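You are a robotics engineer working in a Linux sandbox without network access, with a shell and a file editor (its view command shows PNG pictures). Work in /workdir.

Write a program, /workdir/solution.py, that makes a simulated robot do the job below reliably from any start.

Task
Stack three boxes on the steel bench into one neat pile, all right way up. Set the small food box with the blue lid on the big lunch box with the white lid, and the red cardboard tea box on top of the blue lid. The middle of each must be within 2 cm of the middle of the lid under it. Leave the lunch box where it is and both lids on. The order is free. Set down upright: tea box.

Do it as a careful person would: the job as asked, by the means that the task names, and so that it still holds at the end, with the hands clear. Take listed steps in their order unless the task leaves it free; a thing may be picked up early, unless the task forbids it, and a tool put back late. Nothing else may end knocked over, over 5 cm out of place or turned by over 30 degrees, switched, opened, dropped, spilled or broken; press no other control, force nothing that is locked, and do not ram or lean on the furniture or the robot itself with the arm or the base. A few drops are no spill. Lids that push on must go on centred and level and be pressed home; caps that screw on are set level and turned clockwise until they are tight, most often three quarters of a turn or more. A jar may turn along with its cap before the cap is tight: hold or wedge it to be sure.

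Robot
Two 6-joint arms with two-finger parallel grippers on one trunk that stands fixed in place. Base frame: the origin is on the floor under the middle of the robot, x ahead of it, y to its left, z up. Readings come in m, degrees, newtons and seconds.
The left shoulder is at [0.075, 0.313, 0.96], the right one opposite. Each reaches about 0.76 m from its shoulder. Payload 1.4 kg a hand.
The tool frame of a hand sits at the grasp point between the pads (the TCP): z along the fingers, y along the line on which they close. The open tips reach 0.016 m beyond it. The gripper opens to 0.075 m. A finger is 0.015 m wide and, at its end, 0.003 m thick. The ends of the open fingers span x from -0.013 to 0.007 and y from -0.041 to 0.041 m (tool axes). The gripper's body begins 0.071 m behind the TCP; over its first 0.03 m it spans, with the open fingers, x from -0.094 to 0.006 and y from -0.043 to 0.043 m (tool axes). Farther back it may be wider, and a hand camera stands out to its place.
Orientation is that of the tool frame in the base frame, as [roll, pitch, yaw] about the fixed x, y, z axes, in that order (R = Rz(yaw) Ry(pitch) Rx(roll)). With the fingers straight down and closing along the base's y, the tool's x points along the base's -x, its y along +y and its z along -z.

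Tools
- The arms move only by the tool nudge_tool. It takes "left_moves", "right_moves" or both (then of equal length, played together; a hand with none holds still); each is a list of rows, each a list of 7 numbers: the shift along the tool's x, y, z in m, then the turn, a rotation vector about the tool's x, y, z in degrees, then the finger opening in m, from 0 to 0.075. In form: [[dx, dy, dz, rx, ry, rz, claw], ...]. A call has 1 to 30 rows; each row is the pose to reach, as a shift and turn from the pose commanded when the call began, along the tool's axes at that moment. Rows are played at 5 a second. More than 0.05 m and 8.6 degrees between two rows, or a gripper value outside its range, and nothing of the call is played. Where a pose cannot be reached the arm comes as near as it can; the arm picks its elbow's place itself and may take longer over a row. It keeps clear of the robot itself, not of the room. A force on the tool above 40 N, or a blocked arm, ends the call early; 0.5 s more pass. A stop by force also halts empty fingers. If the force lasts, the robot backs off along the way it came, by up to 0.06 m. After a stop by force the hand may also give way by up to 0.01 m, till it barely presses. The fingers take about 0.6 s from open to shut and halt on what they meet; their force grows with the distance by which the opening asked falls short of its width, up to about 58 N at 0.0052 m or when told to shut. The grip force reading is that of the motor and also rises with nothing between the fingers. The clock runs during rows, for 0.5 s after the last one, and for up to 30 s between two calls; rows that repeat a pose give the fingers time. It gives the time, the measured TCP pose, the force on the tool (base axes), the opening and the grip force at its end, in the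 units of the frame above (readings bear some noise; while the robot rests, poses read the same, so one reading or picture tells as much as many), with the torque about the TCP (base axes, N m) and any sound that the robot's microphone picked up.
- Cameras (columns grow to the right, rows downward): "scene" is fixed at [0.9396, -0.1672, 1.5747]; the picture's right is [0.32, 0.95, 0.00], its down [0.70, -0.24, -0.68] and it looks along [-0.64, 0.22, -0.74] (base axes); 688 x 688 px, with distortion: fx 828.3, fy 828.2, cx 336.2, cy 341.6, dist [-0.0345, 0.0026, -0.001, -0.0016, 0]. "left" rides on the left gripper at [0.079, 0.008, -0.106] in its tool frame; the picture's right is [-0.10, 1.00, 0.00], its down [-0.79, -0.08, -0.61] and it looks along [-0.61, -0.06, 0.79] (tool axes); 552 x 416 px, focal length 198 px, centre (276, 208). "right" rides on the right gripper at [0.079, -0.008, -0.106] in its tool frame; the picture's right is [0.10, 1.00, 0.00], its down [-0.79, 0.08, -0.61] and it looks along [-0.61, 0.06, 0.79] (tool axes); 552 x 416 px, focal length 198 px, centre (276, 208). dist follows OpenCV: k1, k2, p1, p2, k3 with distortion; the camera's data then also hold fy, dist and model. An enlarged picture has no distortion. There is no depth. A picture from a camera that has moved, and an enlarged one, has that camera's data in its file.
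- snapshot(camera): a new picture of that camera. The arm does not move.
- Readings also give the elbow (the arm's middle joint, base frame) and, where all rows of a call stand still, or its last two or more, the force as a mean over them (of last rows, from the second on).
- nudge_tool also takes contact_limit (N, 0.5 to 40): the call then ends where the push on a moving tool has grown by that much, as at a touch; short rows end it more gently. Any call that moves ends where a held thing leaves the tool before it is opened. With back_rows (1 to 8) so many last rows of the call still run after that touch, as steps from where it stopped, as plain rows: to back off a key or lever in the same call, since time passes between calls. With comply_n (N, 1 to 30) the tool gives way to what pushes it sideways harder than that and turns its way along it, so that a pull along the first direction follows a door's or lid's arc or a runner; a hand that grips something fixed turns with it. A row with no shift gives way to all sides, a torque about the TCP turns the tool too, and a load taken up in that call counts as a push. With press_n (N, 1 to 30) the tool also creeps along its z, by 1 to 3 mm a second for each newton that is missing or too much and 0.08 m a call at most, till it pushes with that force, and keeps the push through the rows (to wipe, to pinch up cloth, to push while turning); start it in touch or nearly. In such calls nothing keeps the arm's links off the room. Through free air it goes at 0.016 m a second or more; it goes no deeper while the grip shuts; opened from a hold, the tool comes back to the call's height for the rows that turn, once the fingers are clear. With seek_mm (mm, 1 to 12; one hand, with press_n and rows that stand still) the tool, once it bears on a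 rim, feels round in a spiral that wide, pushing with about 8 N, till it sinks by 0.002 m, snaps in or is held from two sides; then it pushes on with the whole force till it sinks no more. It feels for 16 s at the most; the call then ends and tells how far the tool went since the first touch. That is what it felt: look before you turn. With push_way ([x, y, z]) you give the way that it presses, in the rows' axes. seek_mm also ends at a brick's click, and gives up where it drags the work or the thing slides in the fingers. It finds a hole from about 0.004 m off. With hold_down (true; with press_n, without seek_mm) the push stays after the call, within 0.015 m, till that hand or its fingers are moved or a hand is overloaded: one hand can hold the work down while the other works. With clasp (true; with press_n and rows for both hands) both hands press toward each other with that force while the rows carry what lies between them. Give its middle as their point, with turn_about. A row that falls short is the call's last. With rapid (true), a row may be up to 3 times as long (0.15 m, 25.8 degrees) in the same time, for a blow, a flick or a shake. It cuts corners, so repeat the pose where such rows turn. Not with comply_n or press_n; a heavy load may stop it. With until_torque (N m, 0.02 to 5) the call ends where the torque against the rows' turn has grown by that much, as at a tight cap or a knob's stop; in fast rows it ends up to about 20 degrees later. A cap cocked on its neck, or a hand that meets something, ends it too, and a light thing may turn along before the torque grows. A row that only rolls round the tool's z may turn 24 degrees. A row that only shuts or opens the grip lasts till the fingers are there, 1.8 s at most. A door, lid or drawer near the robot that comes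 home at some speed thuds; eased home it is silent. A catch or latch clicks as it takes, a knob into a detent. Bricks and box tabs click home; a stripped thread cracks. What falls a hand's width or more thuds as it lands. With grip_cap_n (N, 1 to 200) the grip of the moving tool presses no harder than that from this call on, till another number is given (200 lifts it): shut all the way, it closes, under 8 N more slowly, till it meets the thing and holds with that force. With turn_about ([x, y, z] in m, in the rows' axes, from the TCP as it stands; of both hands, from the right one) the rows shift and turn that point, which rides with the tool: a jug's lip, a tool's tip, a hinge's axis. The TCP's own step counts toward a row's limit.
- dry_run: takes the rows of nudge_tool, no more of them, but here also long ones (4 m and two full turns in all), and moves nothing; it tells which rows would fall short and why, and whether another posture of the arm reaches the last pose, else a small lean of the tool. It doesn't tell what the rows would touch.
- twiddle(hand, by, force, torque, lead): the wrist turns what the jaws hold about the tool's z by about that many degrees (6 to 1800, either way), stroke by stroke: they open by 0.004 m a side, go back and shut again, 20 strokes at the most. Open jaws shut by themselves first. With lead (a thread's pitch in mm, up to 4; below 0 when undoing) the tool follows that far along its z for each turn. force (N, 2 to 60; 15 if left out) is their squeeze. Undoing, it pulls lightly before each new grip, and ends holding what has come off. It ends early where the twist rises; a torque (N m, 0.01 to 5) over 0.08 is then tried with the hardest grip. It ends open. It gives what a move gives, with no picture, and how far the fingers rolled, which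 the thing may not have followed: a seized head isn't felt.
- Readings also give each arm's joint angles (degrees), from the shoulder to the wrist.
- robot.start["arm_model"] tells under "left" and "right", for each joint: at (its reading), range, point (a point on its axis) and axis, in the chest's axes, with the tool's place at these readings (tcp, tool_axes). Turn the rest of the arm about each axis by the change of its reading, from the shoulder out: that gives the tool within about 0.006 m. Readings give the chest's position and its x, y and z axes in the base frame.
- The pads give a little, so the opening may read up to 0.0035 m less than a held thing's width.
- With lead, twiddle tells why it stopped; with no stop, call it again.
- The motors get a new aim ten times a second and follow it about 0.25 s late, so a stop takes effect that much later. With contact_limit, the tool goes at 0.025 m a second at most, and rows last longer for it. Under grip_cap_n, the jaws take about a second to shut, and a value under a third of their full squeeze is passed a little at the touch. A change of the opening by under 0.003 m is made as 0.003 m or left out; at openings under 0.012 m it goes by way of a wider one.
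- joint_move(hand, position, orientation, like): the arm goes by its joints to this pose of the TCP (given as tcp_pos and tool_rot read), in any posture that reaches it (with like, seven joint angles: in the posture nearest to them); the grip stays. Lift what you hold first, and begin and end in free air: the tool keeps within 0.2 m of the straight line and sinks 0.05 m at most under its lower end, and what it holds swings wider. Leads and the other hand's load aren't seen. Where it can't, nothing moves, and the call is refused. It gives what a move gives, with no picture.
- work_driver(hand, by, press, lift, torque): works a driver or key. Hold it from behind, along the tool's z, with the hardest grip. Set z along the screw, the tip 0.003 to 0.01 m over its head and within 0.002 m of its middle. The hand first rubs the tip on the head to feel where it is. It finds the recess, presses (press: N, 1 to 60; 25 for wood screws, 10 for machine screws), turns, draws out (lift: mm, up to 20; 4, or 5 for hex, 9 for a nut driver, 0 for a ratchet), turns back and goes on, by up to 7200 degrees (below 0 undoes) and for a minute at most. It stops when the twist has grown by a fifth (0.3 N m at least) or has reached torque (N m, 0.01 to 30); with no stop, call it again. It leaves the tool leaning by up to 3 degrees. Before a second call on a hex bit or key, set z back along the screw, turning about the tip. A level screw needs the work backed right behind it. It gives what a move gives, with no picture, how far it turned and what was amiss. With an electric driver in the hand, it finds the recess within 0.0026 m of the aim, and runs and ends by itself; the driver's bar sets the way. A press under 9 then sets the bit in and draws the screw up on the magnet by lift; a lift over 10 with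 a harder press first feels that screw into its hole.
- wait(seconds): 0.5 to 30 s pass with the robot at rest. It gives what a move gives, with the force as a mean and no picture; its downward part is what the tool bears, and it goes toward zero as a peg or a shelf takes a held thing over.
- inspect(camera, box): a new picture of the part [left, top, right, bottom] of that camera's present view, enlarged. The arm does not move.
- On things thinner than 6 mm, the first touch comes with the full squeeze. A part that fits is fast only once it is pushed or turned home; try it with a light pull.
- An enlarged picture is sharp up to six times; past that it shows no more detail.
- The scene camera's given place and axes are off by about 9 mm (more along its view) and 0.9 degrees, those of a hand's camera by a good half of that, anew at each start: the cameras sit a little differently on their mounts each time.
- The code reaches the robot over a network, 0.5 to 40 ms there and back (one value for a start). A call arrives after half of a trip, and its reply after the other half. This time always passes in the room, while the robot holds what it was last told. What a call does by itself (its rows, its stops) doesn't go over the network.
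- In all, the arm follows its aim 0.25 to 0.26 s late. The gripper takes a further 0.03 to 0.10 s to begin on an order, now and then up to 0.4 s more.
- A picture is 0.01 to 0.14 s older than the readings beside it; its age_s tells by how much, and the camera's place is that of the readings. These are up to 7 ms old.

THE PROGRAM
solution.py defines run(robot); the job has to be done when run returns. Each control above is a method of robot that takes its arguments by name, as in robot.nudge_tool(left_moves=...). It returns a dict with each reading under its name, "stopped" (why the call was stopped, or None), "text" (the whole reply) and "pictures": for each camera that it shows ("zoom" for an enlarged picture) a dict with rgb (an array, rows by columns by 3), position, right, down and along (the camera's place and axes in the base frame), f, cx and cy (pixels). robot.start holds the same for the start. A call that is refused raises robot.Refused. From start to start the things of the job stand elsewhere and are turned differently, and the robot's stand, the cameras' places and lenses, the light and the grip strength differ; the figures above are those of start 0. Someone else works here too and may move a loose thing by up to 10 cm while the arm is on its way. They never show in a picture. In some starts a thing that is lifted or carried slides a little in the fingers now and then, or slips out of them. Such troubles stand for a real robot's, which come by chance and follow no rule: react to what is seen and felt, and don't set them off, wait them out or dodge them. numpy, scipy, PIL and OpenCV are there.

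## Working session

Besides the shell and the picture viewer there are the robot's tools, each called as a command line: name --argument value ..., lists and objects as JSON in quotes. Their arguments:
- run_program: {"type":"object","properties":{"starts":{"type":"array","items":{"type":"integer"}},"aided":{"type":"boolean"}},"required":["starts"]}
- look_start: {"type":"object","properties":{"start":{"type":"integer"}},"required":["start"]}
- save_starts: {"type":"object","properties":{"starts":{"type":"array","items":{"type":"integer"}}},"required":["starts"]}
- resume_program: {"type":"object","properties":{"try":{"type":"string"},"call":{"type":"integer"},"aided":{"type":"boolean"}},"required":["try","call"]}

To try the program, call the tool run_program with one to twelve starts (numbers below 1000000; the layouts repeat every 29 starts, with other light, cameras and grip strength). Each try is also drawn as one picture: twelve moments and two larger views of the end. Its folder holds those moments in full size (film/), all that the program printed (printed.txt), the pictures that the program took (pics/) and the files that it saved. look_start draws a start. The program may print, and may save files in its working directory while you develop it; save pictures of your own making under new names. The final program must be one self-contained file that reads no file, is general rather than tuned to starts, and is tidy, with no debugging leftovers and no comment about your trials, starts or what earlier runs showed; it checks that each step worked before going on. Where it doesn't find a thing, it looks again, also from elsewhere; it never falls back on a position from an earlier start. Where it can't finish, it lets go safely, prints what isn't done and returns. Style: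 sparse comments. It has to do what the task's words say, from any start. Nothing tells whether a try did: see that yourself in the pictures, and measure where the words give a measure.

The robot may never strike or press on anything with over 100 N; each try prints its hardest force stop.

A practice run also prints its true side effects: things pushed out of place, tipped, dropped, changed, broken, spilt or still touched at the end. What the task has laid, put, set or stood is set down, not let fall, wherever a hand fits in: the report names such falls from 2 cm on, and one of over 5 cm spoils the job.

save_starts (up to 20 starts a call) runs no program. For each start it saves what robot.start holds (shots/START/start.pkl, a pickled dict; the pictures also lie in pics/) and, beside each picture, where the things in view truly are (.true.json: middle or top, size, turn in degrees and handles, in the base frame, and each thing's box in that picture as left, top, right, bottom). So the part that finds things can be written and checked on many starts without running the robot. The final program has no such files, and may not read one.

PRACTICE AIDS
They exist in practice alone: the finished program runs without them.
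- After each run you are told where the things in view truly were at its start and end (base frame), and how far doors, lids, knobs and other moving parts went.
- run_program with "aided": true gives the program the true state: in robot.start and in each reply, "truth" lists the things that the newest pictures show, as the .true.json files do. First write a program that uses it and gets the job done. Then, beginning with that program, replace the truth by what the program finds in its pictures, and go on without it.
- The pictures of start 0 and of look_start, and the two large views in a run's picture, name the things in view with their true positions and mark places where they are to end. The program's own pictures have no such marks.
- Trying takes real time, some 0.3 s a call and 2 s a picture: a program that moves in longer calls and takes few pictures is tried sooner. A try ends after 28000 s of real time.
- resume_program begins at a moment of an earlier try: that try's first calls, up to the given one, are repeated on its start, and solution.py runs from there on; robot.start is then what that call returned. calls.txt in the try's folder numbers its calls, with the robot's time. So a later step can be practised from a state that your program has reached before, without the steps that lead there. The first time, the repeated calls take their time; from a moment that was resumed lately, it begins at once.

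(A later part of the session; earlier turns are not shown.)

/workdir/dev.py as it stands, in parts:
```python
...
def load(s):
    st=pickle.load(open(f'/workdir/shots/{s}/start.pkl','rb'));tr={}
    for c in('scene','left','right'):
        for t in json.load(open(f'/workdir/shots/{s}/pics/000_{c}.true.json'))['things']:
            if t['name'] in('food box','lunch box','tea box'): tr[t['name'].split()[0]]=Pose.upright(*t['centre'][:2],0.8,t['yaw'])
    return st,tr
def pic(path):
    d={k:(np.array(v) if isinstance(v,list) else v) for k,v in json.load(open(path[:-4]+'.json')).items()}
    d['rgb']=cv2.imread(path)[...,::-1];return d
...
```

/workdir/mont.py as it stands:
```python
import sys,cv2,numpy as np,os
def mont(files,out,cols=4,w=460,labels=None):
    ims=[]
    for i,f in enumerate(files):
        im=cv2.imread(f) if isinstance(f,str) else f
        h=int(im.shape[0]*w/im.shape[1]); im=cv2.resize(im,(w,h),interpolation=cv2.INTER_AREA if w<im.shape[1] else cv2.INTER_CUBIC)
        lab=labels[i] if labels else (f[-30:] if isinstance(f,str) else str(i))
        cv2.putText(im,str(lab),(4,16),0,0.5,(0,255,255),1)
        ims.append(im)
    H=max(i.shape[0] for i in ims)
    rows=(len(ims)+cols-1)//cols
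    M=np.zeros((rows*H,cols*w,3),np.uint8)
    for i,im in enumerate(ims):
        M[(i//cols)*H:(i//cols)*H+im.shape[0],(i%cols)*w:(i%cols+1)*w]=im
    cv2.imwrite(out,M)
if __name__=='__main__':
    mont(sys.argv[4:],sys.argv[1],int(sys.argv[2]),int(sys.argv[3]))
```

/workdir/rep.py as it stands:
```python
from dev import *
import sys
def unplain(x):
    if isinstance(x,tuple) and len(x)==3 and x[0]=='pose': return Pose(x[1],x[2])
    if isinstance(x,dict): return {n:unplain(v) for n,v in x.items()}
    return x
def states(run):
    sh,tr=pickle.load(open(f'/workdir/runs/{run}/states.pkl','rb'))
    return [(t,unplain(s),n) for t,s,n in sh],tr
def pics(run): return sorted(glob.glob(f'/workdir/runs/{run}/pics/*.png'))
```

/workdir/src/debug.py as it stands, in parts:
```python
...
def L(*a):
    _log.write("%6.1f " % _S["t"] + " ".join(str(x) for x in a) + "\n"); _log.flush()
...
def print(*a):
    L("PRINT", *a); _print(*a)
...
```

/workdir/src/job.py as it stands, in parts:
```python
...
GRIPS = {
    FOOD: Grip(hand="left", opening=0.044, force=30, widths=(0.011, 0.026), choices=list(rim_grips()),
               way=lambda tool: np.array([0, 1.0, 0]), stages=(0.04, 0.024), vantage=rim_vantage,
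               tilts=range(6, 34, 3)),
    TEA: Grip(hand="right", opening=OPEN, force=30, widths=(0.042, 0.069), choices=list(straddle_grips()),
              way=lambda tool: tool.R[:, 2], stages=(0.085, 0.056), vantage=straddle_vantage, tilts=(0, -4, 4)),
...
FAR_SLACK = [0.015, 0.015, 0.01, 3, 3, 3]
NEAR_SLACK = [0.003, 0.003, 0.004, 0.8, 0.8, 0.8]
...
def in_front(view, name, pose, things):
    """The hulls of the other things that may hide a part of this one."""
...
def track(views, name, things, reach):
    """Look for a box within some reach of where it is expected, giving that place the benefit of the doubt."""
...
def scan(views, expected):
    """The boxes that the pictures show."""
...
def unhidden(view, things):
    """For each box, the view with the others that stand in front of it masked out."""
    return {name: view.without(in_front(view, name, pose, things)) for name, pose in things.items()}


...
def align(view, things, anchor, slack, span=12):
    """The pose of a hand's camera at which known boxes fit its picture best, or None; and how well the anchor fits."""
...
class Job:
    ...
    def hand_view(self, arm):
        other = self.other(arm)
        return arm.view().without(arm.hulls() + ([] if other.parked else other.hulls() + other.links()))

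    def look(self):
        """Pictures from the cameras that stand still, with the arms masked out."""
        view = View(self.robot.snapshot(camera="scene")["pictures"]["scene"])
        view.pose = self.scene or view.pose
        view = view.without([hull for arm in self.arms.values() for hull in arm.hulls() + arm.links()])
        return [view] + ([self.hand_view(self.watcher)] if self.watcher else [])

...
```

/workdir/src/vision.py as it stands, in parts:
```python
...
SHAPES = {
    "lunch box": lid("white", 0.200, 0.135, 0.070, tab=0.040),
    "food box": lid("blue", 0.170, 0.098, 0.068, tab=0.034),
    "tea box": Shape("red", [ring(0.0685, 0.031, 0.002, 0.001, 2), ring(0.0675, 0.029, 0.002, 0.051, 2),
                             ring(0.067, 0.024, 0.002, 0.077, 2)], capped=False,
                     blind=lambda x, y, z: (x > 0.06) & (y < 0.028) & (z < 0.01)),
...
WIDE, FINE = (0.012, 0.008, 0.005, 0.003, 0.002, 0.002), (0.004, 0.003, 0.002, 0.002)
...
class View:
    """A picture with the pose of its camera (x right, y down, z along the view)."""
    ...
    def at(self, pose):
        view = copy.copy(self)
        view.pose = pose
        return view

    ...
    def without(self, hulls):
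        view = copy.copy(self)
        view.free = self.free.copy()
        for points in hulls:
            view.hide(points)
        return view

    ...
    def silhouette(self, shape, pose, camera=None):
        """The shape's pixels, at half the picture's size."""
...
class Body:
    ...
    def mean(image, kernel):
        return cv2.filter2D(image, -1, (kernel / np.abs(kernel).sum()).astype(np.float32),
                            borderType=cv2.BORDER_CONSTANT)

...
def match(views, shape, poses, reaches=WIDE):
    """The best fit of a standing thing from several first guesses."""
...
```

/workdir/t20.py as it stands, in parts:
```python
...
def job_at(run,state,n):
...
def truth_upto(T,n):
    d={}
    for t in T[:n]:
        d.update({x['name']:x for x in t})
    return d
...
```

run_program --starts '[100,101,102,103,104,105,106,107,108,110,111,112]' --aided true

```text
start 100: the program ran to its end; ended at 170 s after 161 calls; force stops 0; side effects: none; picture: runs/025_start100/film.png
truly, at the start (base frame, m): food box middle [0.43, 0.22, 0.83], turned -90.0 degrees; lid middle [0.44, -0.01, 0.861], turned -90.0 degrees; tea box middle [0.366, -0.186, 0.839], turned 0.0 degrees; lid middle [0.43, 0.22, 0.859], turned -90.0 degrees; handleless tea cup middle [0.585, -0.335, 0.839], turned -90.0 degrees; tumbler middle [0.6, -0.25, 0.846], turned -90.0 degrees; teapot lid middle [0.62, -0.458, 0.903], turned 80.0 degrees; mug middle [0.6, -0.125, 0.847], turned -70.0 degrees; teapot middle [0.62, -0.46, 0.847], turned 80.0 degrees; lunch box middle [0.44, -0.01, 0.831], turned -90.0 degrees; top bench unit drawer middle [0.597, -0.022, 0.688], slid to 0.0 (shut 0.0, open 0.605); mug middle [0.66, -0.01, 0.847], turned -120.0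 degrees; measuring jug middle [0.8, -0.385, 0.862], turned 10.0 degrees; toaster lever middle [0.806, -0.21, 0.926], slid to -0.0 (shut 0.0, open 0.076); handleless tea cup middle [0.755, -0.055, 0.839], turned -90.0 degrees; toaster middle [0.837, -0.21, 0.895], turned -90.0 degrees
truly, at the end (base frame, m): food box middle [0.444, -0.009, 0.896], turned -88.0 degrees; lid middle [0.44, -0.01, 0.861], turned -90.0 degrees; tea box middle [0.445, -0.007, 0.973], turned 92.0 degrees; lid middle [0.444, -0.009, 0.925], turned -88.0 degrees; teapot lid middle [0.62, -0.458, 0.903], turned 80.0 degrees
truly, parts that move: top bench unit drawer slides from 0 (shut) to 605 (open) mm: 0 at the start, 0 to 0 on the way, 0 at the end; toaster lever slides from 0 (shut) to 76 (open) mm: -0 at the start, -0 to -0 on the way, -0 at the end; kettle switch turns from 0 (shut) to 14 (open) degrees: 0 at the start, 0 to 0 on the way, 0 at the end; toaster browning dial turns from 0 (shut) to 250 (open) degrees: 100 at the start, 100 to 100 on the way, 100 at the end; second bench unit drawer slides from 0 (shut) to 605 (open) mm: 0 at the start, 0 to 0 on the way, 0 at the end; kettle lid turns from 0 (shut) to 82 (open) degrees: -0 at the start, -0 to -0 on the way, -0 at the end
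Looking again: the right arm was stopped (stopped in row 7 (right hand): the held thing left the tool; the commanded pose is now the measured one).
Done: the food box stands on the lunch box, 2 mm from the middle.
Done: the tea box stands on the food box, 7 mm from the middle.

start 101: the program ran to its end; ended at 133 s after 124 calls; force stops 0; side effects: none; picture: runs/025_start101/film.png
truly, at the start (base frame, m): food box middle [0.48, 0.22, 0.83], turned -90.0 degrees; lid middle [0.49, -0.01, 0.861], turned -90.0 degrees; tea box middle [0.442, -0.176, 0.839], turned 0.0 degrees; lid middle [0.48, 0.22, 0.859], turned -90.0 degrees; handleless tea cup middle [0.635, -0.335, 0.839], turned -90.0 degrees; tumbler middle [0.65, -0.25, 0.846], turned -90.0 degrees; lunch box middle [0.49, -0.01, 0.831], turned -90.0 degrees; teapot lid middle [0.67, -0.458, 0.903], turned 80.0 degrees; mug middle [0.65, -0.125, 0.847], turned -70.0 degrees; teapot middle [0.67, -0.46, 0.847], turned 80.0 degrees; toaster browning dial middle [0.747, -0.24, 0.838], turned to 100.0 degrees (shut 0.0, open 250.0); toaster cancel button middle [0.75, -0.18, 0.838], slid to -0.0 (shut 0.0, open 0.002); top bench unit drawer middle [0.647, -0.022, 0.688], slid to 0.0 (shut 0.0, open 0.605); mug middle [0.71, -0.01, 0.847], turned -120.0 degrees
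truly, at the end (base frame, m): food box middle [0.494, -0.011, 0.896], turned -88.0 degrees; lid middle [0.49, -0.01, 0.861], turned -90.0 degrees; tea box middle [0.496, -0.008, 0.973], turned 93.0 degrees; lid middle [0.494, -0.011, 0.925], turned -88.0 degrees
truly, parts that move: toaster browning dial turns from 0 (shut) to 250 (open) degrees: 100 at the start, 100 to 100 on the way, 100 at the end; toaster cancel button slides from 0 (shut) to 2 (open) mm: -0 at the start, -0 to -0 on the way, -0 at the end; top bench unit drawer slides from 0 (shut) to 605 (open) mm: 0 at the start, 0 to 0 on the way, 0 at the end; second bench unit drawer slides from 0 (shut) to 605 (open) mm: 0 at the start, 0 to 0 on the way, 0 at the end; kettle switch turns from 0 (shut) to 14 (open) degrees: 0 at the start, 0 to 0 on the way, 0 at the end; toaster lever slides from 0 (shut) to 76 (open) mm: -0 at the start, -0 to -0 on the way, -0 at the end
Done: the food box stands on the lunch box, 4 mm from the middle.
Done: the tea box stands on the food box, 6 mm from the middle.

start 102: the program ran to its end; ended at 127 s after 126 calls; force stops 0; side effects: none; picture: runs/025_start102/film.png
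truly, at the start (base frame, m): food box middle [0.48, 0.27, 0.83], turned -90.0 degrees; lid middle [0.49, 0.04, 0.861], turned -90.0 degrees; tea box middle [0.493, -0.171, 0.839], turned 0.0 degrees; lid middle [0.48, 0.27, 0.859], turned -90.0 degrees; handleless tea cup middle [0.635, -0.285, 0.839], turned -90.0 degrees; tumbler middle [0.65, -0.2, 0.846], turned -90.0 degrees; teapot lid middle [0.67, -0.408, 0.903], turned 80.0 degrees; teapot middle [0.67, -0.41, 0.847], turned 80.0 degrees; mug middle [0.65, -0.075, 0.847], turned -70.0 degrees; lunch box middle [0.49, 0.04, 0.831], turned -90.0 degrees; measuring jug middle [0.85, -0.335, 0.862], turned 10.0 degrees
truly, at the end (base frame, m): food box middle [0.493, 0.037, 0.896], turned -90.0 degrees; lid middle [0.49, 0.04, 0.861], turned -90.0 degrees; tea box middle [0.494, 0.04, 0.973], turned 92.0 degrees; lid middle [0.493, 0.037, 0.925], turned -90.0 degrees
truly, parts that move: top bench unit drawer slides from 0 (shut) to 605 (open) mm: 0 at the start, 0 to 0 on the way, 0 at the end; toaster browning dial turns from 0 (shut) to 250 (open) degrees: 100 at the start, 100 to 100 on the way, 100 at the end; toaster lever slides from 0 (shut) to 76 (open) mm: -0 at the start, -0 to -0 on the way, -0 at the end; kettle switch turns from 0 (shut) to 14 (open) degrees: 0 at the start, 0 to 0 on the way, 0 at the end; kettle lid turns from 0 (shut) to 82 (open) degrees: -0 at the start, -0 to -0 on the way, -0 at the end
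Done: the food box stands on the lunch box, 3 mm from the middle.
Done: the tea box stands on the food box, 6 mm from the middle.

start 103: the program ran to its end; ended at 137 s after 135 calls; force stops 0; side effects: none; picture: runs/025_start103/film.png
truly, at the start (base frame, m): food box middle [0.48, 0.22, 0.83], turned -90.0 degrees; lid middle [0.49, -0.01, 0.861], turned -90.0 degrees; tea box middle [0.505, -0.318, 0.839], turned 0.0 degrees; lid middle [0.48, 0.22, 0.859], turned -90.0 degrees; handleless tea cup middle [0.635, -0.335, 0.839], turned -90.0 degrees; tumbler middle [0.65, -0.25, 0.846], turned -90.0 degrees; lunch box middle [0.49, -0.01, 0.831], turned -90.0 degrees; mug middle [0.65, -0.125, 0.847], turned -70.0 degrees; teapot lid middle [0.67, -0.458, 0.903], turned 80.0 degrees; teapot middle [0.67, -0.46, 0.847], turned 80.0 degrees; toaster browning dial middle [0.747, -0.24, 0.838], turned to 100.0 degrees (shut 0.0, open 250.0); toaster cancel button middle [0.75, -0.18, 0.838], slid to -0.0 (shut 0.0, open 0.002); top bench unit drawer middle [0.647, -0.022, 0.688], slid to 0.0 (shut 0.0, open 0.605); mug middle [0.71, -0.01, 0.847], turned -120.0 degrees
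truly, at the end (base frame, m): food box middle [0.493, -0.012, 0.896], turned -91.0 degrees; lid middle [0.49, -0.01, 0.861], turned -90.0 degrees; tea box middle [0.49, -0.008, 0.973], turned 90.0 degrees; lid middle [0.493, -0.012, 0.925], turned -91.0 degrees
truly, parts that move: toaster browning dial turns from 0 (shut) to 250 (open) degrees: 100 at the start, 100 to 100 on the way, 100 at the end; toaster cancel button slides from 0 (shut) to 2 (open) mm: -0 at the start, -0 to -0 on the way, -0 at the end; top bench unit drawer slides from 0 (shut) to 605 (open) mm: 0 at the start, 0 to 0 on the way, 0 at the end; toaster lever slides from 0 (shut) to 76 (open) mm: -0 at the start, -0 to -0 on the way, -0 at the end; kettle lid turns from 0 (shut) to 82 (open) degrees: -0 at the start, -0 to -0 on the way, -0 at the end
Done: the food box stands on the lunch box, 3 mm from the middle.
Done: the tea box stands on the food box, 2 mm from the middle.

start 104: the program ran to its end; ended at 110 s after 93 calls; force stops 0; side effects: none; picture: runs/025_start104/film.png
truly, at the start (base frame, m): food box middle [0.53, 0.27, 0.83], turned -90.0 degrees; lid middle [0.54, 0.04, 0.861], turned -90.0 degrees; tea box middle [0.452, -0.224, 0.839], turned 0.0 degrees; lid middle [0.53, 0.27, 0.859], turned -90.0 degrees; handleless tea cup middle [0.685, -0.285, 0.839], turned -90.0 degrees; tumbler middle [0.7, -0.2, 0.846], turned -90.0 degrees; teapot lid middle [0.72, -0.408, 0.903], turned 80.0 degrees; teapot middle [0.72, -0.41, 0.847], turned 80.0 degrees; lunch box middle [0.54, 0.04, 0.831], turned -90.0 degrees; mug middle [0.7, -0.075, 0.847], turned -70.0 degrees; toaster browning dial middle [0.797, -0.19, 0.838], turned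 to 100.0 degrees (shut 0.0, open 250.0); toaster cancel button middle [0.8, -0.13, 0.838], slid to -0.0 (shut 0.0, open 0.002)
truly, at the end (base frame, m): food box middle [0.53, 0.27, 0.83], turned -90.0 degrees; lid middle [0.54, 0.04, 0.861], turned -90.0 degrees; tea box middle [0.452, -0.224, 0.839], turned 0.0 degrees; lid middle [0.53, 0.27, 0.859], turned -90.0 degrees
truly, parts that move: toaster browning dial turns from 0 (shut) to 250 (open) degrees: 100 at the start, 100 to 100 on the way, 100 at the end; toaster cancel button slides from 0 (shut) to 2 (open) mm: -0 at the start, -0 to -0 on the way, -0 at the end
Looking again: the food box is not where it was.
Looking again: the food box is not where it was.
Looking again: the food box is not where it was.
Looking again: the food box is not where it was.
Looking again: the food box is not where it was.
Looking again: the food box is not where it was.
Looking again: the food box is not where it was.
Looking again: the food box is not where it was.
Not done: the food box does not stand on the middle of the lunch box.
Not done: the tea box does not stand on the middle of the food box.

start 105: the program ran to its end; ended at 129 s after 123 calls; force stops 0; side effects: none; picture: runs/025_start105/film.png
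truly, at the start (base frame, m): food box middle [0.48, 0.27, 0.83], turned -90.0 degrees; lid middle [0.49, 0.04, 0.861], turned -90.0 degrees; tea box middle [0.485, -0.15, 0.839], turned 0.0 degrees; lid middle [0.48, 0.27, 0.859], turned -90.0 degrees; handleless tea cup middle [0.635, -0.285, 0.839], turned -90.0 degrees; tumbler middle [0.65, -0.2, 0.846], turned -90.0 degrees; teapot lid middle [0.67, -0.408, 0.903], turned 80.0 degrees; teapot middle [0.67, -0.41, 0.847], turned 80.0 degrees; mug middle [0.65, -0.075, 0.847], turned -70.0 degrees; lunch box middle [0.49, 0.04, 0.831], turned -90.0 degrees; toaster browning dial middle [0.747, -0.19, 0.838], turned to 100.0 degrees (shut 0.0, open 250.0); sponge middle [0.67, 0.365, 0.816]; measuring jug middle [0.85, -0.335, 0.862], turned 10.0 degrees
truly, at the end (base frame, m): food box middle [0.495, 0.039, 0.896], turned -88.0 degrees; lid middle [0.49, 0.04, 0.861], turned -90.0 degrees; tea box middle [0.497, 0.044, 0.973], turned 91.0 degrees; lid middle [0.495, 0.039, 0.925], turned -88.0 degrees
truly, parts that move: toaster browning dial turns from 0 (shut) to 250 (open) degrees: 100 at the start, 100 to 100 on the way, 100 at the end; top bench unit drawer slides from 0 (shut) to 605 (open) mm: 0 at the start, 0 to 0 on the way, 0 at the end; second bench unit drawer slides from 0 (shut) to 605 (open) mm: 0 at the start, 0 to 0 on the way, 0 at the end; toaster lever slides from 0 (shut) to 76 (open) mm: -0 at the start, -0 to -0 on the way, -0 at the end; kettle switch turns from 0 (shut) to 14 (open) degrees: 0 at the start, 0 to 0 on the way, 0 at the end; kettle lid turns from 0 (shut) to 82 (open) degrees: -0 at the start, -0 to -0 on the way, -0 at the end
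Done: the food box stands on the lunch box, 3 mm from the middle.
Done: the tea box stands on the food box, 9 mm from the middle.

start 106: the program ran to its end; ended at 130 s after 124 calls; force stops 0; side effects: none; picture: runs/025_start106/film.png
truly, at the start (base frame, m): food box middle [0.43, 0.22, 0.83], turned -90.0 degrees; lid middle [0.44, -0.01, 0.861], turned -90.0 degrees; tea box middle [0.459, -0.209, 0.839], turned 0.0 degrees; lid middle [0.43, 0.22, 0.859], turned -90.0 degrees; handleless tea cup middle [0.585, -0.335, 0.839], turned -90.0 degrees; tumbler middle [0.6, -0.25, 0.846], turned -90.0 degrees; teapot lid middle [0.62, -0.458, 0.903], turned 80.0 degrees; mug middle [0.6, -0.125, 0.847], turned -70.0 degrees; teapot middle [0.62, -0.46, 0.847], turned 80.0 degrees; lunch box middle [0.44, -0.01, 0.831], turned -90.0 degrees; toaster browning dial middle [0.697, -0.24, 0.838], turned to 100.0 degrees (shut 0.0, open 250.0); toaster cancel button middle [0.7, -0.18, 0.838], slid to -0.0 (shut 0.0, open 0.002); top bench unit drawer middle [0.597, -0.022, 0.688], slid to 0.0 (shut 0.0, open 0.605); mug middle [0.66, -0.01, 0.847], turned -120.0 degrees; measuring jug middle [0.8, -0.385, 0.862], turned 10.0 degrees; toaster lever middle [0.806, -0.21, 0.926], slid to -0.0 (shut 0.0, open 0.076)
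truly, at the end (base frame, m): food box middle [0.442, -0.013, 0.896], turned -89.0 degrees; lid middle [0.44, -0.01, 0.861], turned -90.0 degrees; tea box middle [0.444, -0.006, 0.973], turned 91.0 degrees; lid middle [0.442, -0.013, 0.925], turned -89.0 degrees; teapot lid middle [0.62, -0.458, 0.903], turned 80.0 degrees
truly, parts that move: toaster browning dial turns from 0 (shut) to 250 (open) degrees: 100 at the start, 100 to 100 on the way, 100 at the end; toaster cancel button slides from 0 (shut) to 2 (open) mm: -0 at the start, -0 to -0 on the way, -0 at the end; top bench unit drawer slides from 0 (shut) to 605 (open) mm: 0 at the start, 0 to 0 on the way, 0 at the end; toaster lever slides from 0 (shut) to 76 (open) mm: -0 at the start, -0 to -0 on the way, -0 at the end; second bench unit drawer slides from 0 (shut) to 605 (open) mm: 0 at the start, 0 to 0 on the way, 0 at the end; kettle switch turns from 0 (shut) to 14 (open) degrees: 0 at the start, 0 to 0 on the way, 0 at the end
Done: the food box stands on the lunch box, 2 mm from the middle.
Done: the tea box stands on the food box, 5 mm from the middle.

start 107: the program ran to its end; ended at 136 s after 131 calls; force stops 0; side effects: none; picture: runs/025_start107/film.png
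truly, at the start (base frame, m): food box middle [0.43, 0.22, 0.83], turned -90.0 degrees; lid middle [0.44, -0.01, 0.861], turned -90.0 degrees; tea box middle [0.426, -0.27, 0.839], turned 3.0 degrees; lid middle [0.43, 0.22, 0.859], turned -90.0 degrees; handleless tea cup middle [0.585, -0.335, 0.839], turned -90.0 degrees; tumbler middle [0.6, -0.25, 0.846], turned -90.0 degrees; teapot lid middle [0.62, -0.458, 0.903], turned 80.0 degrees; mug middle [0.6, -0.125, 0.847], turned -70.0 degrees; teapot middle [0.62, -0.46, 0.847], turned 80.0 degrees; lunch box middle [0.44, -0.01, 0.831], turned -90.0 degrees; toaster browning dial middle [0.697, -0.24, 0.838], turned to 100.0 degrees (shut 0.0, open 250.0); toaster cancel button middle [0.7, -0.18, 0.838], slid to -0.0 (shut 0.0, open 0.002); top bench unit drawer middle [0.597, -0.022, 0.688], slid to 0.0 (shut 0.0, open 0.605); mug middle [0.66, -0.01, 0.847], turned -120.0 degrees; measuring jug middle [0.8, -0.385, 0.862], turned 10.0 degrees; toaster lever middle [0.806, -0.21, 0.926], slid to -0.0 (shut 0.0, open 0.076)
truly, at the end (base frame, m): food box middle [0.441, -0.009, 0.896], turned -90.0 degrees; lid middle [0.44, -0.01, 0.861], turned -90.0 degrees; tea box middle [0.442, -0.004, 0.973], turned 92.0 degrees; lid middle [0.441, -0.009, 0.925], turned -90.0 degrees
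truly, parts that move: toaster browning dial turns from 0 (shut) to 250 (open) degrees: 100 at the start, 100 to 100 on the way, 100 at the end; toaster cancel button slides from 0 (shut) to 2 (open) mm: -0 at the start, -0 to -0 on the way, -0 at the end; top bench unit drawer slides from 0 (shut) to 605 (open) mm: 0 at the start, 0 to 0 on the way, 0 at the end; toaster lever slides from 0 (shut) to 76 (open) mm: -0 at the start, -0 to -0 on the way, -0 at the end; second bench unit drawer slides from 0 (shut) to 605 (open) mm: 0 at the start, 0 to 0 on the way, 0 at the end; kettle switch turns from 0 (shut) to 14 (open) degrees: 0 at the start, 0 to 0 on the way, 0 at the end
Done: the food box stands on the lunch box, 3 mm from the middle.
Done: the tea box stands on the food box, 9 mm from the middle.

start 108: the program ran to its end; ended at 135 s after 130 calls; force stops 0; side effects: none; picture: runs/025_start108/film.png
truly, at the start (base frame, m): food box middle [0.48, 0.22, 0.83], turned -90.0 degrees; lid middle [0.49, -0.01, 0.861], turned -90.0 degrees; tea box middle [0.494, -0.16, 0.839], turned 0.0 degrees; lid middle [0.48, 0.22, 0.859], turned -90.0 degrees; handleless tea cup middle [0.635, -0.335, 0.839], turned -90.0 degrees; tumbler middle [0.65, -0.25, 0.846], turned -90.0 degrees; lunch box middle [0.49, -0.01, 0.831], turned -90.0 degrees; mug middle [0.65, -0.125, 0.847], turned -70.0 degrees; teapot lid middle [0.67, -0.458, 0.903], turned 80.0 degrees; teapot middle [0.67, -0.46, 0.847], turned 80.0 degrees; toaster browning dial middle [0.747, -0.24, 0.838], turned to 100.0 degrees (shut 0.0, open 250.0); top bench unit drawer middle [0.647, -0.022, 0.688], slid to 0.0 (shut 0.0, open 0.605); mug middle [0.71, -0.01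, 0.847], turned -120.0 degrees
truly, at the end (base frame, m): food box middle [0.49, -0.008, 0.896], turned -89.0 degrees; lid middle [0.49, -0.01, 0.861], turned -90.0 degrees; tea box middle [0.492, -0.002, 0.973], turned 91.0 degrees; lid middle [0.49, -0.008, 0.925], turned -89.0 degrees
truly, parts that move: toaster browning dial turns from 0 (shut) to 250 (open) degrees: 100 at the start, 100 to 100 on the way, 100 at the end; top bench unit drawer slides from 0 (shut) to 605 (open) mm: 0 at the start, 0 to 0 on the way, 0 at the end; kettle switch turns from 0 (shut) to 14 (open) degrees: 0 at the start, 0 to 0 on the way, 0 at the end; second bench unit drawer slides from 0 (shut) to 605 (open) mm: 0 at the start, 0 to 0 on the way, 0 at the end; toaster lever slides from 0 (shut) to 76 (open) mm: -0 at the start, -0 to -0 on the way, -0 at the end
Done: the food box stands on the lunch box, 2 mm from the middle.
Done: the tea box stands on the food box, 2 mm from the middle.

start 110: the program ran to its end; ended at 165 s after 162 calls; force stops 0; side effects: none; picture: runs/025_start110/film.png
truly, at the start (base frame, m): food box middle [0.48, 0.17, 0.83], turned -90.0 degrees; lid middle [0.49, -0.06, 0.861], turned -90.0 degrees; tea box middle [0.398, -0.254, 0.839], turned 0.0 degrees; lid middle [0.48, 0.17, 0.859], turned -90.0 degrees; lunch box middle [0.49, -0.06, 0.831], turned -90.0 degrees; mug middle [0.65, -0.175, 0.847], turned -70.0 degrees
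truly, at the end (base frame, m): food box middle [0.49, -0.059, 0.896], turned -89.0 degrees; lid middle [0.49, -0.06, 0.861], turned -90.0 degrees; tea box middle [0.489, -0.053, 0.973], turned 91.0 degrees; lid middle [0.49, -0.059, 0.925], turned -89.0 degrees
truly, parts that move: toaster cancel button slides from 0 (shut) to 2 (open) mm: -0 at the start, -0 to -0 on the way, -0 at the end; top bench unit drawer slides from 0 (shut) to 605 (open) mm: 0 at the start, 0 to 0 on the way, 0 at the end; second bench unit drawer slides from 0 (shut) to 605 (open) mm: 0 at the start, 0 to 0 on the way, 0 at the end; kettle switch turns from 0 (shut) to 14 (open) degrees: 0 at the start, 0 to 0 on the way, 0 at the end; toaster browning dial turns from 0 (shut) to 250 (open) degrees: 100 at the start, 100 to 100 on the way, 100 at the end; toaster lever slides from 0 (shut) to 76 (open) mm: -0 at the start, -0 to -0 on the way, -0 at the end
Looking again: the right arm was stopped (stopped in row 7 (right hand): the held thing left the tool; the commanded pose is now the measured one).
Done: the food box stands on the lunch box, 2 mm from the middle.
Done: the tea box stands on the food box, 2 mm from the middle.

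start 111: the program ran to its end; ended at 121 s after 119 calls; force stops 0; side effects: none; picture: runs/025_start111/film.png
truly, at the start (base frame, m): food box middle [0.48, 0.22, 0.83], turned -90.0 degrees; lid middle [0.49, -0.01, 0.861], turned -90.0 degrees; tea box middle [0.469, -0.196, 0.839], turned 0.0 degrees; lid middle [0.48, 0.22, 0.859], turned -90.0 degrees; lunch box middle [0.49, -0.01, 0.831], turned -90.0 degrees; mug middle [0.65, -0.125, 0.847], turned -70.0 degrees
truly, at the end (base frame, m): food box middle [0.493, -0.013, 0.896], turned -89.0 degrees; lid middle [0.49, -0.01, 0.861], turned -90.0 degrees; tea box middle [0.494, -0.009, 0.973], turned 90.0 degrees; lid middle [0.493, -0.013, 0.925], turned -89.0 degrees
truly, parts that move: toaster cancel button slides from 0 (shut) to 2 (open) mm: -0 at the start, -0 to -0 on the way, -0 at the end; toaster browning dial turns from 0 (shut) to 250 (open) degrees: 100 at the start, 100 to 100 on the way, 100 at the end; top bench unit drawer slides from 0 (shut) to 605 (open) mm: 0 at the start, 0 to 0 on the way, 0 at the end; toaster lever slides from 0 (shut) to 76 (open) mm: -0 at the start, -0 to -0 on the way, -0 at the end; kettle lid turns from 0 (shut) to 82 (open) degrees: -0 at the start, -0 to -0 on the way, -0 at the end
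Done: the food box stands on the lunch box, 4 mm from the middle.
Done: the tea box stands on the food box, 7 mm from the middle.

start 112: the program ran to its end; ended at 133 s after 126 calls; force stops 0; side effects: none; picture: runs/025_start112/film.png
truly, at the start (base frame, m): food box middle [0.48, 0.27, 0.83], turned -90.0 degrees; lid middle [0.49, 0.04, 0.861], turned -90.0 degrees; tea box middle [0.508, -0.225, 0.839], turned 0.0 degrees; lid middle [0.48, 0.27, 0.859], turned -90.0 degrees; handleless tea cup middle [0.635, -0.285, 0.839], turned -90.0 degrees; tumbler middle [0.65, -0.2, 0.846], turned -90.0 degrees; teapot lid middle [0.67, -0.408, 0.903], turned 80.0 degrees; teapot middle [0.67, -0.41, 0.847], turned 80.0 degrees; mug middle [0.65, -0.075, 0.847], turned -70.0 degrees; lunch box middle [0.49, 0.04, 0.831], turned -90.0 degrees; toaster browning dial middle [0.747, -0.19, 0.838], turned to 100.0 degrees (shut 0.0, open 250.0); toaster cancel button middle [0.75, -0.13, 0.838], slid to -0.0 (shut 0.0, open 0.002); measuring jug middle [0.85, -0.335, 0.862], turned 10.0 degrees
truly, at the end (base frame, m): food box middle [0.493, 0.039, 0.896], turned -89.0 degrees; lid middle [0.49, 0.04, 0.861], turned -90.0 degrees; tea box middle [0.496, 0.04, 0.973], turned 92.0 degrees; lid middle [0.493, 0.039, 0.925], turned -89.0 degrees
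truly, parts that move: toaster browning dial turns from 0 (shut) to 250 (open) degrees: 100 at the start, 100 to 100 on the way, 100 at the end; toaster cancel button slides from 0 (shut) to 2 (open) mm: -0 at the start, -0 to -0 on the way, -0 at the end; top bench unit drawer slides from 0 (shut) to 605 (open) mm: 0 at the start, 0 to 0 on the way, 0 at the end; toaster lever slides from 0 (shut) to 76 (open) mm: -0 at the start, -0 to -0 on the way, -0 at the end; kettle lid turns from 0 (shut) to 82 (open) degrees: -0 at the start, -0 to -0 on the way, -0 at the end
Done: the food box stands on the lunch box, 3 mm from the middle.
Done: the tea box stands on the food box, 3 mm from the middle.
```

```bash
cd /workdir && W=200 ./lg 025_start104 0 45 all | grep -v " shift" | head -40; d=runs/025_start104; ls $d/pics | grep png | head -24 | tr '\n' ' '
```

```text
 6.9 calibrate right [1.5 1. 1.1] [0.63 0.7 ]
 10.4 calibrate left [2.5 3.3 0.7] [0.7 0.65]
 12.1 search lunch q 0.81 [0.522 0.013 0.8 ] y89.3
 12.1 search food q 0.00 None
 12.1 search tea q 0.63 [0.427 -0.256 0.8 ] y0.4
 12.1 track lunch q 0.86 [0.526 0.029 0.8 ] y89.5
 12.1 search food q 0.00 None
 12.1 track tea q 0.62 [0.433 -0.237 0.8 ] y-0.0
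 19.6 align True own 0.89 [0.9 0.4] #0 0.4s
 19.6 watch right True err [-20. -9. -5.] [1.6 0.5 4.1]
 19.6 track lunch q 0.91 [0.526 0.029 0.8 ] y89.5
 19.6 search food q 0.31 [0.517 0.257 0.8 ] y89.2
 19.6 track tea q 0.50 [0.434 -0.237 0.8 ] y-0.1
 19.6 survey lunc [0.526 0.029 0.8 ] y89.5 | tea [0.434 -0.237 0.8 ] y-0.1 | food [0.517 0.257 0.8 ] y89.2 offsets inf inf RELERR [2. -2. 0.] tilt 0/0 RELERR [-6. -0. -0.] tilt 0/0
 19.6 true food [0.53, 0.27, 0.83] y-90.0 | tea [0.452, -0.224, 0.839] y0.0 | lunc [0.54, 0.04, 0.831] y-90.0 t0
 19.6 watch right True err [-20. -9. -5.] [1.6 0.5 4.1]
 19.6 plan food dip 12 heading 60
 25.8 go l 1 calls [0.421 0.261 0.976] miss [0. -0. -3.] lag [-1. -2. -4.] w 0.0439 F [-0.5, 0.3, 2.3]
 25.8 track food q 0.31 [0.517 0.257 0.8 ] y-90.7
 25.8 align True own 0.12 [0.85 0. 0.12] #1 0.5s
 25.8 track food q 0.08 [0.518 0.258 0.8 ] y-89.9
 25.8 locate FAILED food 0
 25.8 true food [0.53, 0.27, 0.83] y-90.0 | tea [0.452, -0.224, 0.839] y0.0 | lunc [0.54, 0.04, 0.831] y-90.0 t0
 30.4 PRINT Looking again: the food is not where it was.
 30.4 watch right True err [-20. -9. -5.] [1.6 0.5 4.1]
 30.4 track lunch q 0.91 [0.526 0.029 0.8 ] y89.5
 30.4 track food q 0.31 [0.517 0.258 0.8 ] y-90.8
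 30.4 search food q 0.31 [0.517 0.258 0.8 ] y89.1
 30.4 track tea q 0.53 [0.436 -0.237 0.8 ] y-0.2
 30.4 survey lunc [0.526 0.029 0.8 ] y89.5 | tea [0.436 -0.237 0.8 ] y-0.2 | food [0.517 0.258 0.8 ] y-90.8 offsets inf inf RELERR [1. -1. 0.] tilt 0/0 RELERR [-3. -1. -0.] tilt 0/0
 30.4 true food [0.53, 0.27, 0.83] y-90.0 | tea [0.452, -0.224, 0.839] y0.0 | lunc [0.54, 0.04, 0.831] y-90.0 t0
 30.4 watch right True err [-20. -9. -5.] [1.6 0.5 4.1]
 30.4 plan food dip 12 heading 60
 36.3 go l 1 calls [0.419 0.26 0.975] miss [3. 1. -3.] lag [1. -0. -3.] w 0.0439 F [0.1, 1.0, 2.6]
 36.3 track food q 0.31 [0.517 0.257 0.8 ] y-90.7
 36.3 align True own 0.19 [0.83 0. 0.19] #2 0.6s
 36.3 track food q 0.16 [0.517 0.258 0.8 ] y-90.1
 36.3 locate FAILED food 0
 36.3 true food [0.53, 0.27, 0.83] y-90.0 | tea [0.452, -0.224, 0.839] y0.0 | lunc [0.54, 0.04, 0.831] y-90.0 t0
 41.2 PRINT Looking again: the food is not where it was.
000_left.png 000_right.png 000_scene.png 006_right.png 008_right.png 011_left.png 013_left.png 016_scene.png 017_scene.png 021_right.png 022_scene.png 023_right.png 027_scene.png 028_right.png 029_left.png 032_scene.png 033_right.png 037_scene.png 038_right.png 039_left.png 042_scene.png 043_right.png 047_scene.png 048_right.png 
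```

```bash
cd /workdir && d=runs/025_start104/pics; python mont.py v/a.jpg 3 440 $d/016_scene.png $d/023_right.png $d/029_left.png; python - <<'E'
import cv2,numpy as np
d='/workdir/runs/025_start104/pics/'
for f in ('016_scene.png','023_right.png','029_left.png'):
    im=cv2.imread(d+f)[...,::-1]; print(f,im.shape,im.reshape(-1,3).mean(0))
E
```

```text
016_scene.png (688, 688, 3) [105.4898446   87.70433976  72.95973964]
023_right.png (416, 552, 3) [124.58257995 113.33357285  99.57745001]
029_left.png (416, 552, 3) [133.41727198 111.50418496  92.27716085]
```

View /workdir/v/a.jpg

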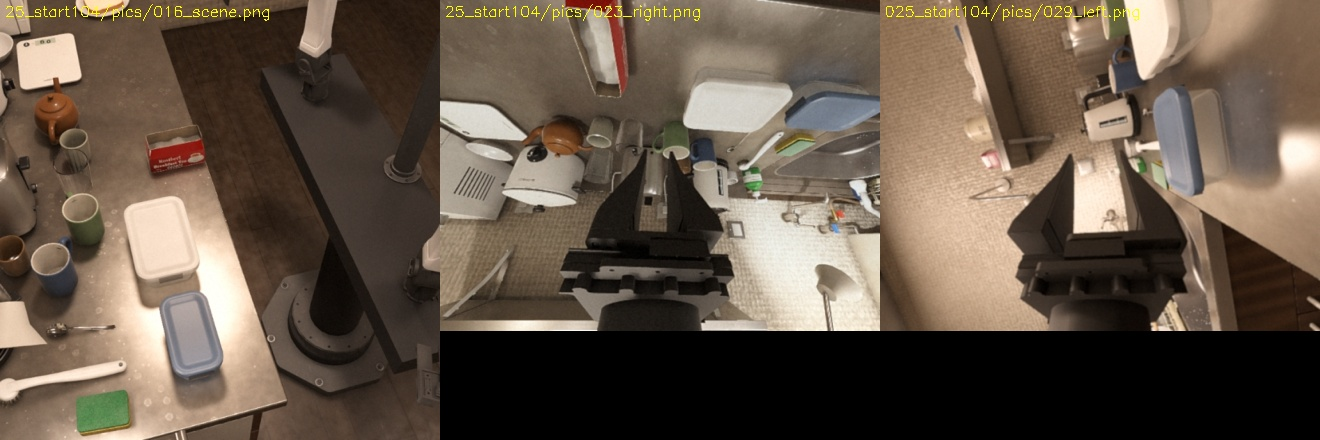

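```bash
cd /workdir && cat > t30.py <<'E'
from dev import *
import sys
rows=[]
files=sorted(glob.glob('shots/*/pics/000_scene.png'))
def white(rgb,lo=90,hi=99.5):
    x=rgb[::3,::3].reshape(-1,3).astype(float);x=x[x.max(1)<250]
    g=x.min(1);sel=x[(g>np.percentile(g,lo))]
    w=np.median(sel/sel[:,1:2],axis=0);return w
for f in files+sorted(glob.glob('runs/025*/pics/000_scene.png')):
    for cam in ('scene','left','right'):
        p=f.replace('scene',cam);v=View(pic(p));w=white(v.rgb)
        rows.append((p,cam,w))
        if '104' in p: print(p,w)
for cam in ('scene','left','right'):
    W=np.array([w for p,c,w in rows if c==cam]);print(cam,'r/g',np.percentile(W[:,0],[0,5,50,95,100]),'b/g',np.percentile(W[:,2],[0,5,50,95,100]))
d='runs/025_start104/pics/'
for f,pts in (('016_scene.png',[(298,520),(255,370),(200,560),(370,600),(300,585),(85,420)]),('029_left.png',[(370,165),(385,200),(345,40),(450,250),(410,170)]),('023_right.png',[(490,135),(370,125),(330,40)])):
    im=cv2.blur(cv2.imread(d+f),(5,5))[...,::-1];print(f,white(im),[im[y,x].tolist() for x,y in pts])
E
python t30.py
```

```text
runs/025_start104/pics/000_scene.png [1.1262 1.     0.8878]
runs/025_start104/pics/000_left.png [1.106  1.     0.9028]
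runs/025_start104/pics/000_right.png [1.0631 1.     0.9095]
scene r/g [0.9909 1.0046 1.0372 1.0812 1.1262] b/g [0.8861 0.8982 0.9442 0.9932 0.9958]
left r/g [1.     1.0069 1.0488 1.1028 1.1088] b/g [0.8698 0.8893 0.9259 0.966  0.982 ]
right r/g [0.9874 0.9976 1.0337 1.0833 1.0882] b/g [0.8795 0.9046 0.9451 0.9848 0.9952]
016_scene.png [1.1292 1.     0.8838] [[164, 153, 152], [249, 224, 202], [204, 173, 146], [197, 166, 140], [111, 111, 119], [120, 100, 81]]
029_left.png [1.1582 1.     0.8579] [[136, 135, 143], [150, 145, 149], [254, 238, 217], [197, 167, 139], [137, 117, 97]]
023_right.png [1.0177 1.     0.9511] [[115, 124, 138], [212, 209, 202], [117, 103, 87]]
```

```bash
cd /workdir && cat > t31.py <<'E'
"""colour statistics of the blue lid, white lid, red box and surroundings, with and without white balance"""
from t20 import *
def white(rgb,lo=90):
    x=rgb[::3,::3].reshape(-1,3).astype(float);x=x[x.max(1)<250]
    g=x.min(1);sel=x[(g>np.percentile(g,lo))]
    return np.median(sel/sel[:,1:2],axis=0)
out=[]
for run in sorted(os.path.basename(d) for r in ('024','025') for d in glob.glob(f'/workdir/runs/{r}*')):
    S,T=states(run);P=[p for p in pics(run) if not os.path.basename(p).startswith('000')]
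    k=0
    for tag,s,n in S:
        if tag not in('locate','home_in'): continue
        k+=1
        if k>6: break
        job=job_at(run,s,n);arm=job.arms[GRIPS[s['args'][0]].hand]
        try: views=job.look()+[job.hand_view(arm)]
        except AssertionError: continue
        for v,p in zip(views,P[n:]):
            w=white(v.rgb);row=dict(run=run,p=p,w=w)
            for name,mv in unhidden(v,job.at).items():
                m=mv.silhouette(SHAPES[name],job.at[name]);free=mv.free[::2,::2]>0
                ins=(cv2.erode(m,np.ones((5,5),np.uint8))>0)&free
                outs=(cv2.dilate(m,np.ones((21,21),np.uint8))>0)&(cv2.dilate(m,np.ones((9,9),np.uint8))==0)&free
                im=cv2.blur(v.rgb,(3,3))[::2,::2]
                if ins.sum()>60: row[name]=im[ins][::max(1,ins.sum()//200)];row[name+'o']=im[outs][::max(1,outs.sum()//200)]
            out.append(row)
pickle.dump(out,open('/tmp/col.pkl','wb'));print(len(out))
E
export OMP_NUM_THREADS=1; python t31.py; cat > t32.py <<'E'
import pickle,numpy as np,collections
np.set_printoptions(precision=3,suppress=True,linewidth=170)
out=pickle.load(open('/tmp/col.pkl','rb'))
by=collections.defaultdict(list)
for r in out: by[r['run'],r['p'].split('_')[-1]].append(r)
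for k,rs in list(by.items())[:12]+[x for x in by.items() if '104' in x[0][0]]:
    W=np.array([r['w'] for r in rs]);L=np.array([np.median(r['lunch box']/r['lunch box'][:,1:2],0) for r in rs if 'lunch box' in r])
    print(k,'est r',W[:,0].min().round(3),W[:,0].max().round(3),'b',W[:,2].min().round(3),W[:,2].max().round(3),'| lid',*( [L[:,0].min().round(3),L[:,0].max().round(3),L[:,2].min().round(3),L[:,2].max().round(3)] if len(L) else []))
def idx(x): return (x[:,2]-x[:,0])/(x[:,2]+x[:,0]+20),(x[:,2]-x[:,1])/(x[:,2]+x[:,1]+20)
for bal in (0,1):
    for key,q in (('food box',20),('food box',50),('food boxo',50),('food boxo',85),('lunch box',50),('lunch box',90)):
        A=np.array([[np.percentile(i,q) for i in idx(r[key]/(r['w'] if bal else 1))] for r in out if key in r and len(r[key])>10])
        print('bal',bal,key,q,'br',np.percentile(A[:,0],[0,2,10,50,90,98,100]),'bg',np.percentile(A[:,1],[0,2,10,50,90,98,100]))
E
python t32.py
```

```text
324
('024_start302', 'scene.png') est r 1.01 1.011 b 0.961 0.966 | lid 0.97 1.003 0.981 1.013
('024_start302', 'right.png') est r 1.005 1.022 b 0.953 0.975 | lid 1.003 1.015 0.945 0.984
('024_start302', 'left.png') est r 1.0 1.004 b 0.927 0.934 | lid 0.976 0.982 0.952 0.97
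('024_start33', 'scene.png') est r 1.022 1.04 b 0.942 0.954 | lid 1.011 1.05 0.935 0.968
('024_start33', 'right.png') est r 1.017 1.073 b 0.911 0.963 | lid 1.0 1.064 0.912 0.998
('024_start33', 'left.png') est r 1.027 1.07 b 0.919 0.965 | lid 1.027 1.079 0.923 0.97
('024_start35', 'scene.png') est r 1.01 1.013 b 0.982 0.99 | lid 1.01 1.023 0.961 0.989
('024_start35', 'right.png') est r 1.013 1.032 b 0.946 0.978 | lid 1.007 1.019 0.954 0.986
('024_start35', 'left.png') est r 1.043 1.052 b 0.929 0.942 | lid 1.02 1.042 0.929 0.976
('024_start38', 'scene.png') est r 1.033 1.037 b 0.923 0.931 | lid 1.031 1.04 0.916 0.933
('024_start38', 'right.png') est r 1.042 1.067 b 0.896 0.936 | lid 1.055 1.076 0.891 0.907
('024_start38', 'left.png') est r 1.06 1.08 b 0.879 0.902 | lid 1.042 1.07 0.89 0.933
('025_start104', 'scene.png') est r 1.127 1.13 b 0.887 0.89 | lid 1.107 1.108 0.903 0.904
('025_start104', 'right.png') est r 1.018 1.025 b 0.947 0.952 | lid 1.015 1.016 0.957 0.959
('025_start104', 'left.png') est r 1.14 1.156 b 0.86 0.874 | lid 1.069 1.105 0.908 0.909
bal 0 food box 20 br [-0.262 -0.109 -0.014  0.072  0.116  0.135  0.149] bg [-0.21  -0.062 -0.005  0.042  0.062  0.073  0.077]
bal 0 food box 50 br [-0.121 -0.054  0.034  0.084  0.132  0.148  0.158] bg [-0.078 -0.038  0.024  0.047  0.072  0.079  0.084]
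bal 0 food boxo 50 br [-0.167 -0.161 -0.138 -0.086 -0.045 -0.023  0.074] bg [-0.09  -0.085 -0.075 -0.049 -0.027 -0.021  0.048]
bal 0 food boxo 85 br [-0.135 -0.103 -0.07  -0.032  0.009  0.123  0.157] bg [-0.069 -0.058 -0.044 -0.019  0.006  0.064  0.08 ]
bal 0 lunch box 50 br [-0.113 -0.096 -0.083 -0.047 -0.01  -0.001  0.02 ] bg [-0.059 -0.055 -0.046 -0.027 -0.008 -0.001  0.006]
bal 0 lunch box 90 br [-0.095 -0.092 -0.064 -0.031 -0.003  0.     0.145] bg [-0.052 -0.046 -0.039 -0.02  -0.002  0.     0.075]
bal 1 food box 20 br [-0.191 -0.061  0.065  0.125  0.155  0.171  0.185] bg [-0.171 -0.035  0.041  0.074  0.09   0.097  0.104]
bal 1 food box 50 br [-0.073 -0.01   0.098  0.14   0.169  0.187  0.198] bg [-0.045 -0.014  0.061  0.081  0.098  0.105  0.11 ]
bal 1 food boxo 50 br [-0.12  -0.102 -0.076 -0.032  0.001  0.013  0.142] bg [-0.058 -0.056 -0.039 -0.016 -0.001  0.007  0.086]
bal 1 food boxo 85 br [-0.043 -0.031 -0.013  0.017  0.066  0.147  0.199] bg [-0.022 -0.016 -0.007  0.011  0.035  0.086  0.11 ]
bal 1 lunch box 50 br [-0.036 -0.029 -0.015  0.006  0.039  0.069  0.091] bg [-0.018 -0.014 -0.008  0.004  0.019  0.038  0.054]
bal 1 lunch box 90 br [-0.019 -0.008  0.004  0.016  0.057  0.091  0.167] bg [-0.01  -0.002  0.003  0.01   0.028  0.05   0.092]
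```

```bash
cd /workdir && mkdir -p /tmp/src_bak_025 && cp src/* /tmp/src_bak_025/ && cat > t33.py <<'E'
"""scan from scratch on the first parked scene picture, and single-view match quality at the believed poses"""
from t20 import *
mode=sys.argv[1]
runs=sorted(os.path.basename(d) for r in sys.argv[2:] for d in glob.glob(f'/workdir/runs/{r}*'))
Q={n:[] for n in SHAPES};seen=set()
for run in runs:
    S,T=states(run);P=[p for p in pics(run) if not os.path.basename(p).startswith('000')]
    if mode=='scan':
        if run[4:] in seen: continue
        seen.add(run[4:])
        tag,s,n=S[0];job=job_at(run,s,n-1);job.scene=None;job.watcher=None
        v=job.look()[0];t=truth_upto(T,n+3);line=[]
        found=scan([v],{})
        for name in SHAPES:
            if name in found and name in t:
                q=track([v],name,found,0.04).quality;e=np.linalg.norm(found[name].p[:2]-t[name]['centre'][:2]);Q[name].append(q)
                if e>0.06 or q<0.4: line.append('%s q%.2f e%.0f'%(name,q,e*1000))
            else: line.append(name+' MISSING');Q[name].append(0)
        if line: print(run,line,flush=True)
    else:
        k=0
        for tag,s,n in S:
            if tag not in('locate','home_in'): continue
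            k+=1
            if k>6: break
            name=s['args'][0];job=job_at(run,s,n);arm=job.arms[GRIPS[name].hand]
            views=job.look();close=job.hand_view(arm)
            cam,own=align(close,job.at,name,FAR_SLACK if tag=='locate' else NEAR_SLACK,12 if tag=='locate' else 6)
            qs=[match([v.without(in_front(v,name,job.at[name],job.at))],SHAPES[name],[job.at[name]],FINE).quality for v in views+[close.at(cam or close.pose)]]
            Q[name].append([own,qs[0],qs[-2],qs[-1]])
            if own<0.3: print(run,tag,name,np.round(Q[name][-1],2),flush=True)
for n,q in Q.items():
    if q: print(n,len(q),'\n',np.percentile(q,[0,5,25,50],axis=0).T)
E
export OMP_NUM_THREADS=1 OPENBLAS_NUM_THREADS=1
(python t33.py scan 018 019 020 021 024 025 > /tmp/old_scan.txt 2>&1 & python t33.py near 024 025 > /tmp/old_near.txt 2>&1; wait); cat /tmp/old_scan.txt /tmp/old_near.txt
```

```text
018_start16 ['food box q0.48 e61']
018_start9 ['tea box q0.39 e17']
021_start250 ['tea box q0.20 e13']
024_start41 ['tea box q0.39 e16']
025_start104 ['food box MISSING']
lunch box 41 
 [0.5022 0.5902 0.7465 0.8313]
food box 41 
 [0.     0.5314 0.7153 0.8225]
tea box 41 
 [0.1974 0.3933 0.5123 0.5949]
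024_start33 locate tea box [0.06 0.01 0.01 0.  ]
024_start35 locate tea box [0.   0.   0.61 0.  ]
024_start38 locate tea box [0.07 0.15 0.   0.01]
024_start41 locate tea box [0.12 0.   0.   0.  ]
024_start46 locate food box [0.13 0.   0.06 0.09]
024_start46 locate tea box [0.07 0.   0.   0.  ]
025_start104 locate food box [0.12 0.01 0.87 0.08]
025_start104 locate food box [0.19 0.01 0.87 0.16]
025_start104 locate food box [0.15 0.01 0.86 0.13]
025_start104 locate food box [0.16 0.01 0.86 0.17]
025_start104 locate food box [0.18 0.01 0.85 0.15]
025_start104 locate food box [0.18 0.01 0.87 0.14]
025_start108 locate tea box [0.29 0.2  0.58 0.27]
food box 61 
 [[0.1199 0.1646 0.7264 0.7793]
 [0.     0.0001 0.6665 0.7738]
 [0.     0.0576 0.8241 0.8504]
 [0.0844 0.14   0.7155 0.7779]]
tea box 47 
 [[0.     0.0696 0.4474 0.6929]
 [0.     0.     0.2742 0.5291]
 [0.     0.0023 0.4894 0.5812]
 [0.     0.     0.2803 0.4101]]
```

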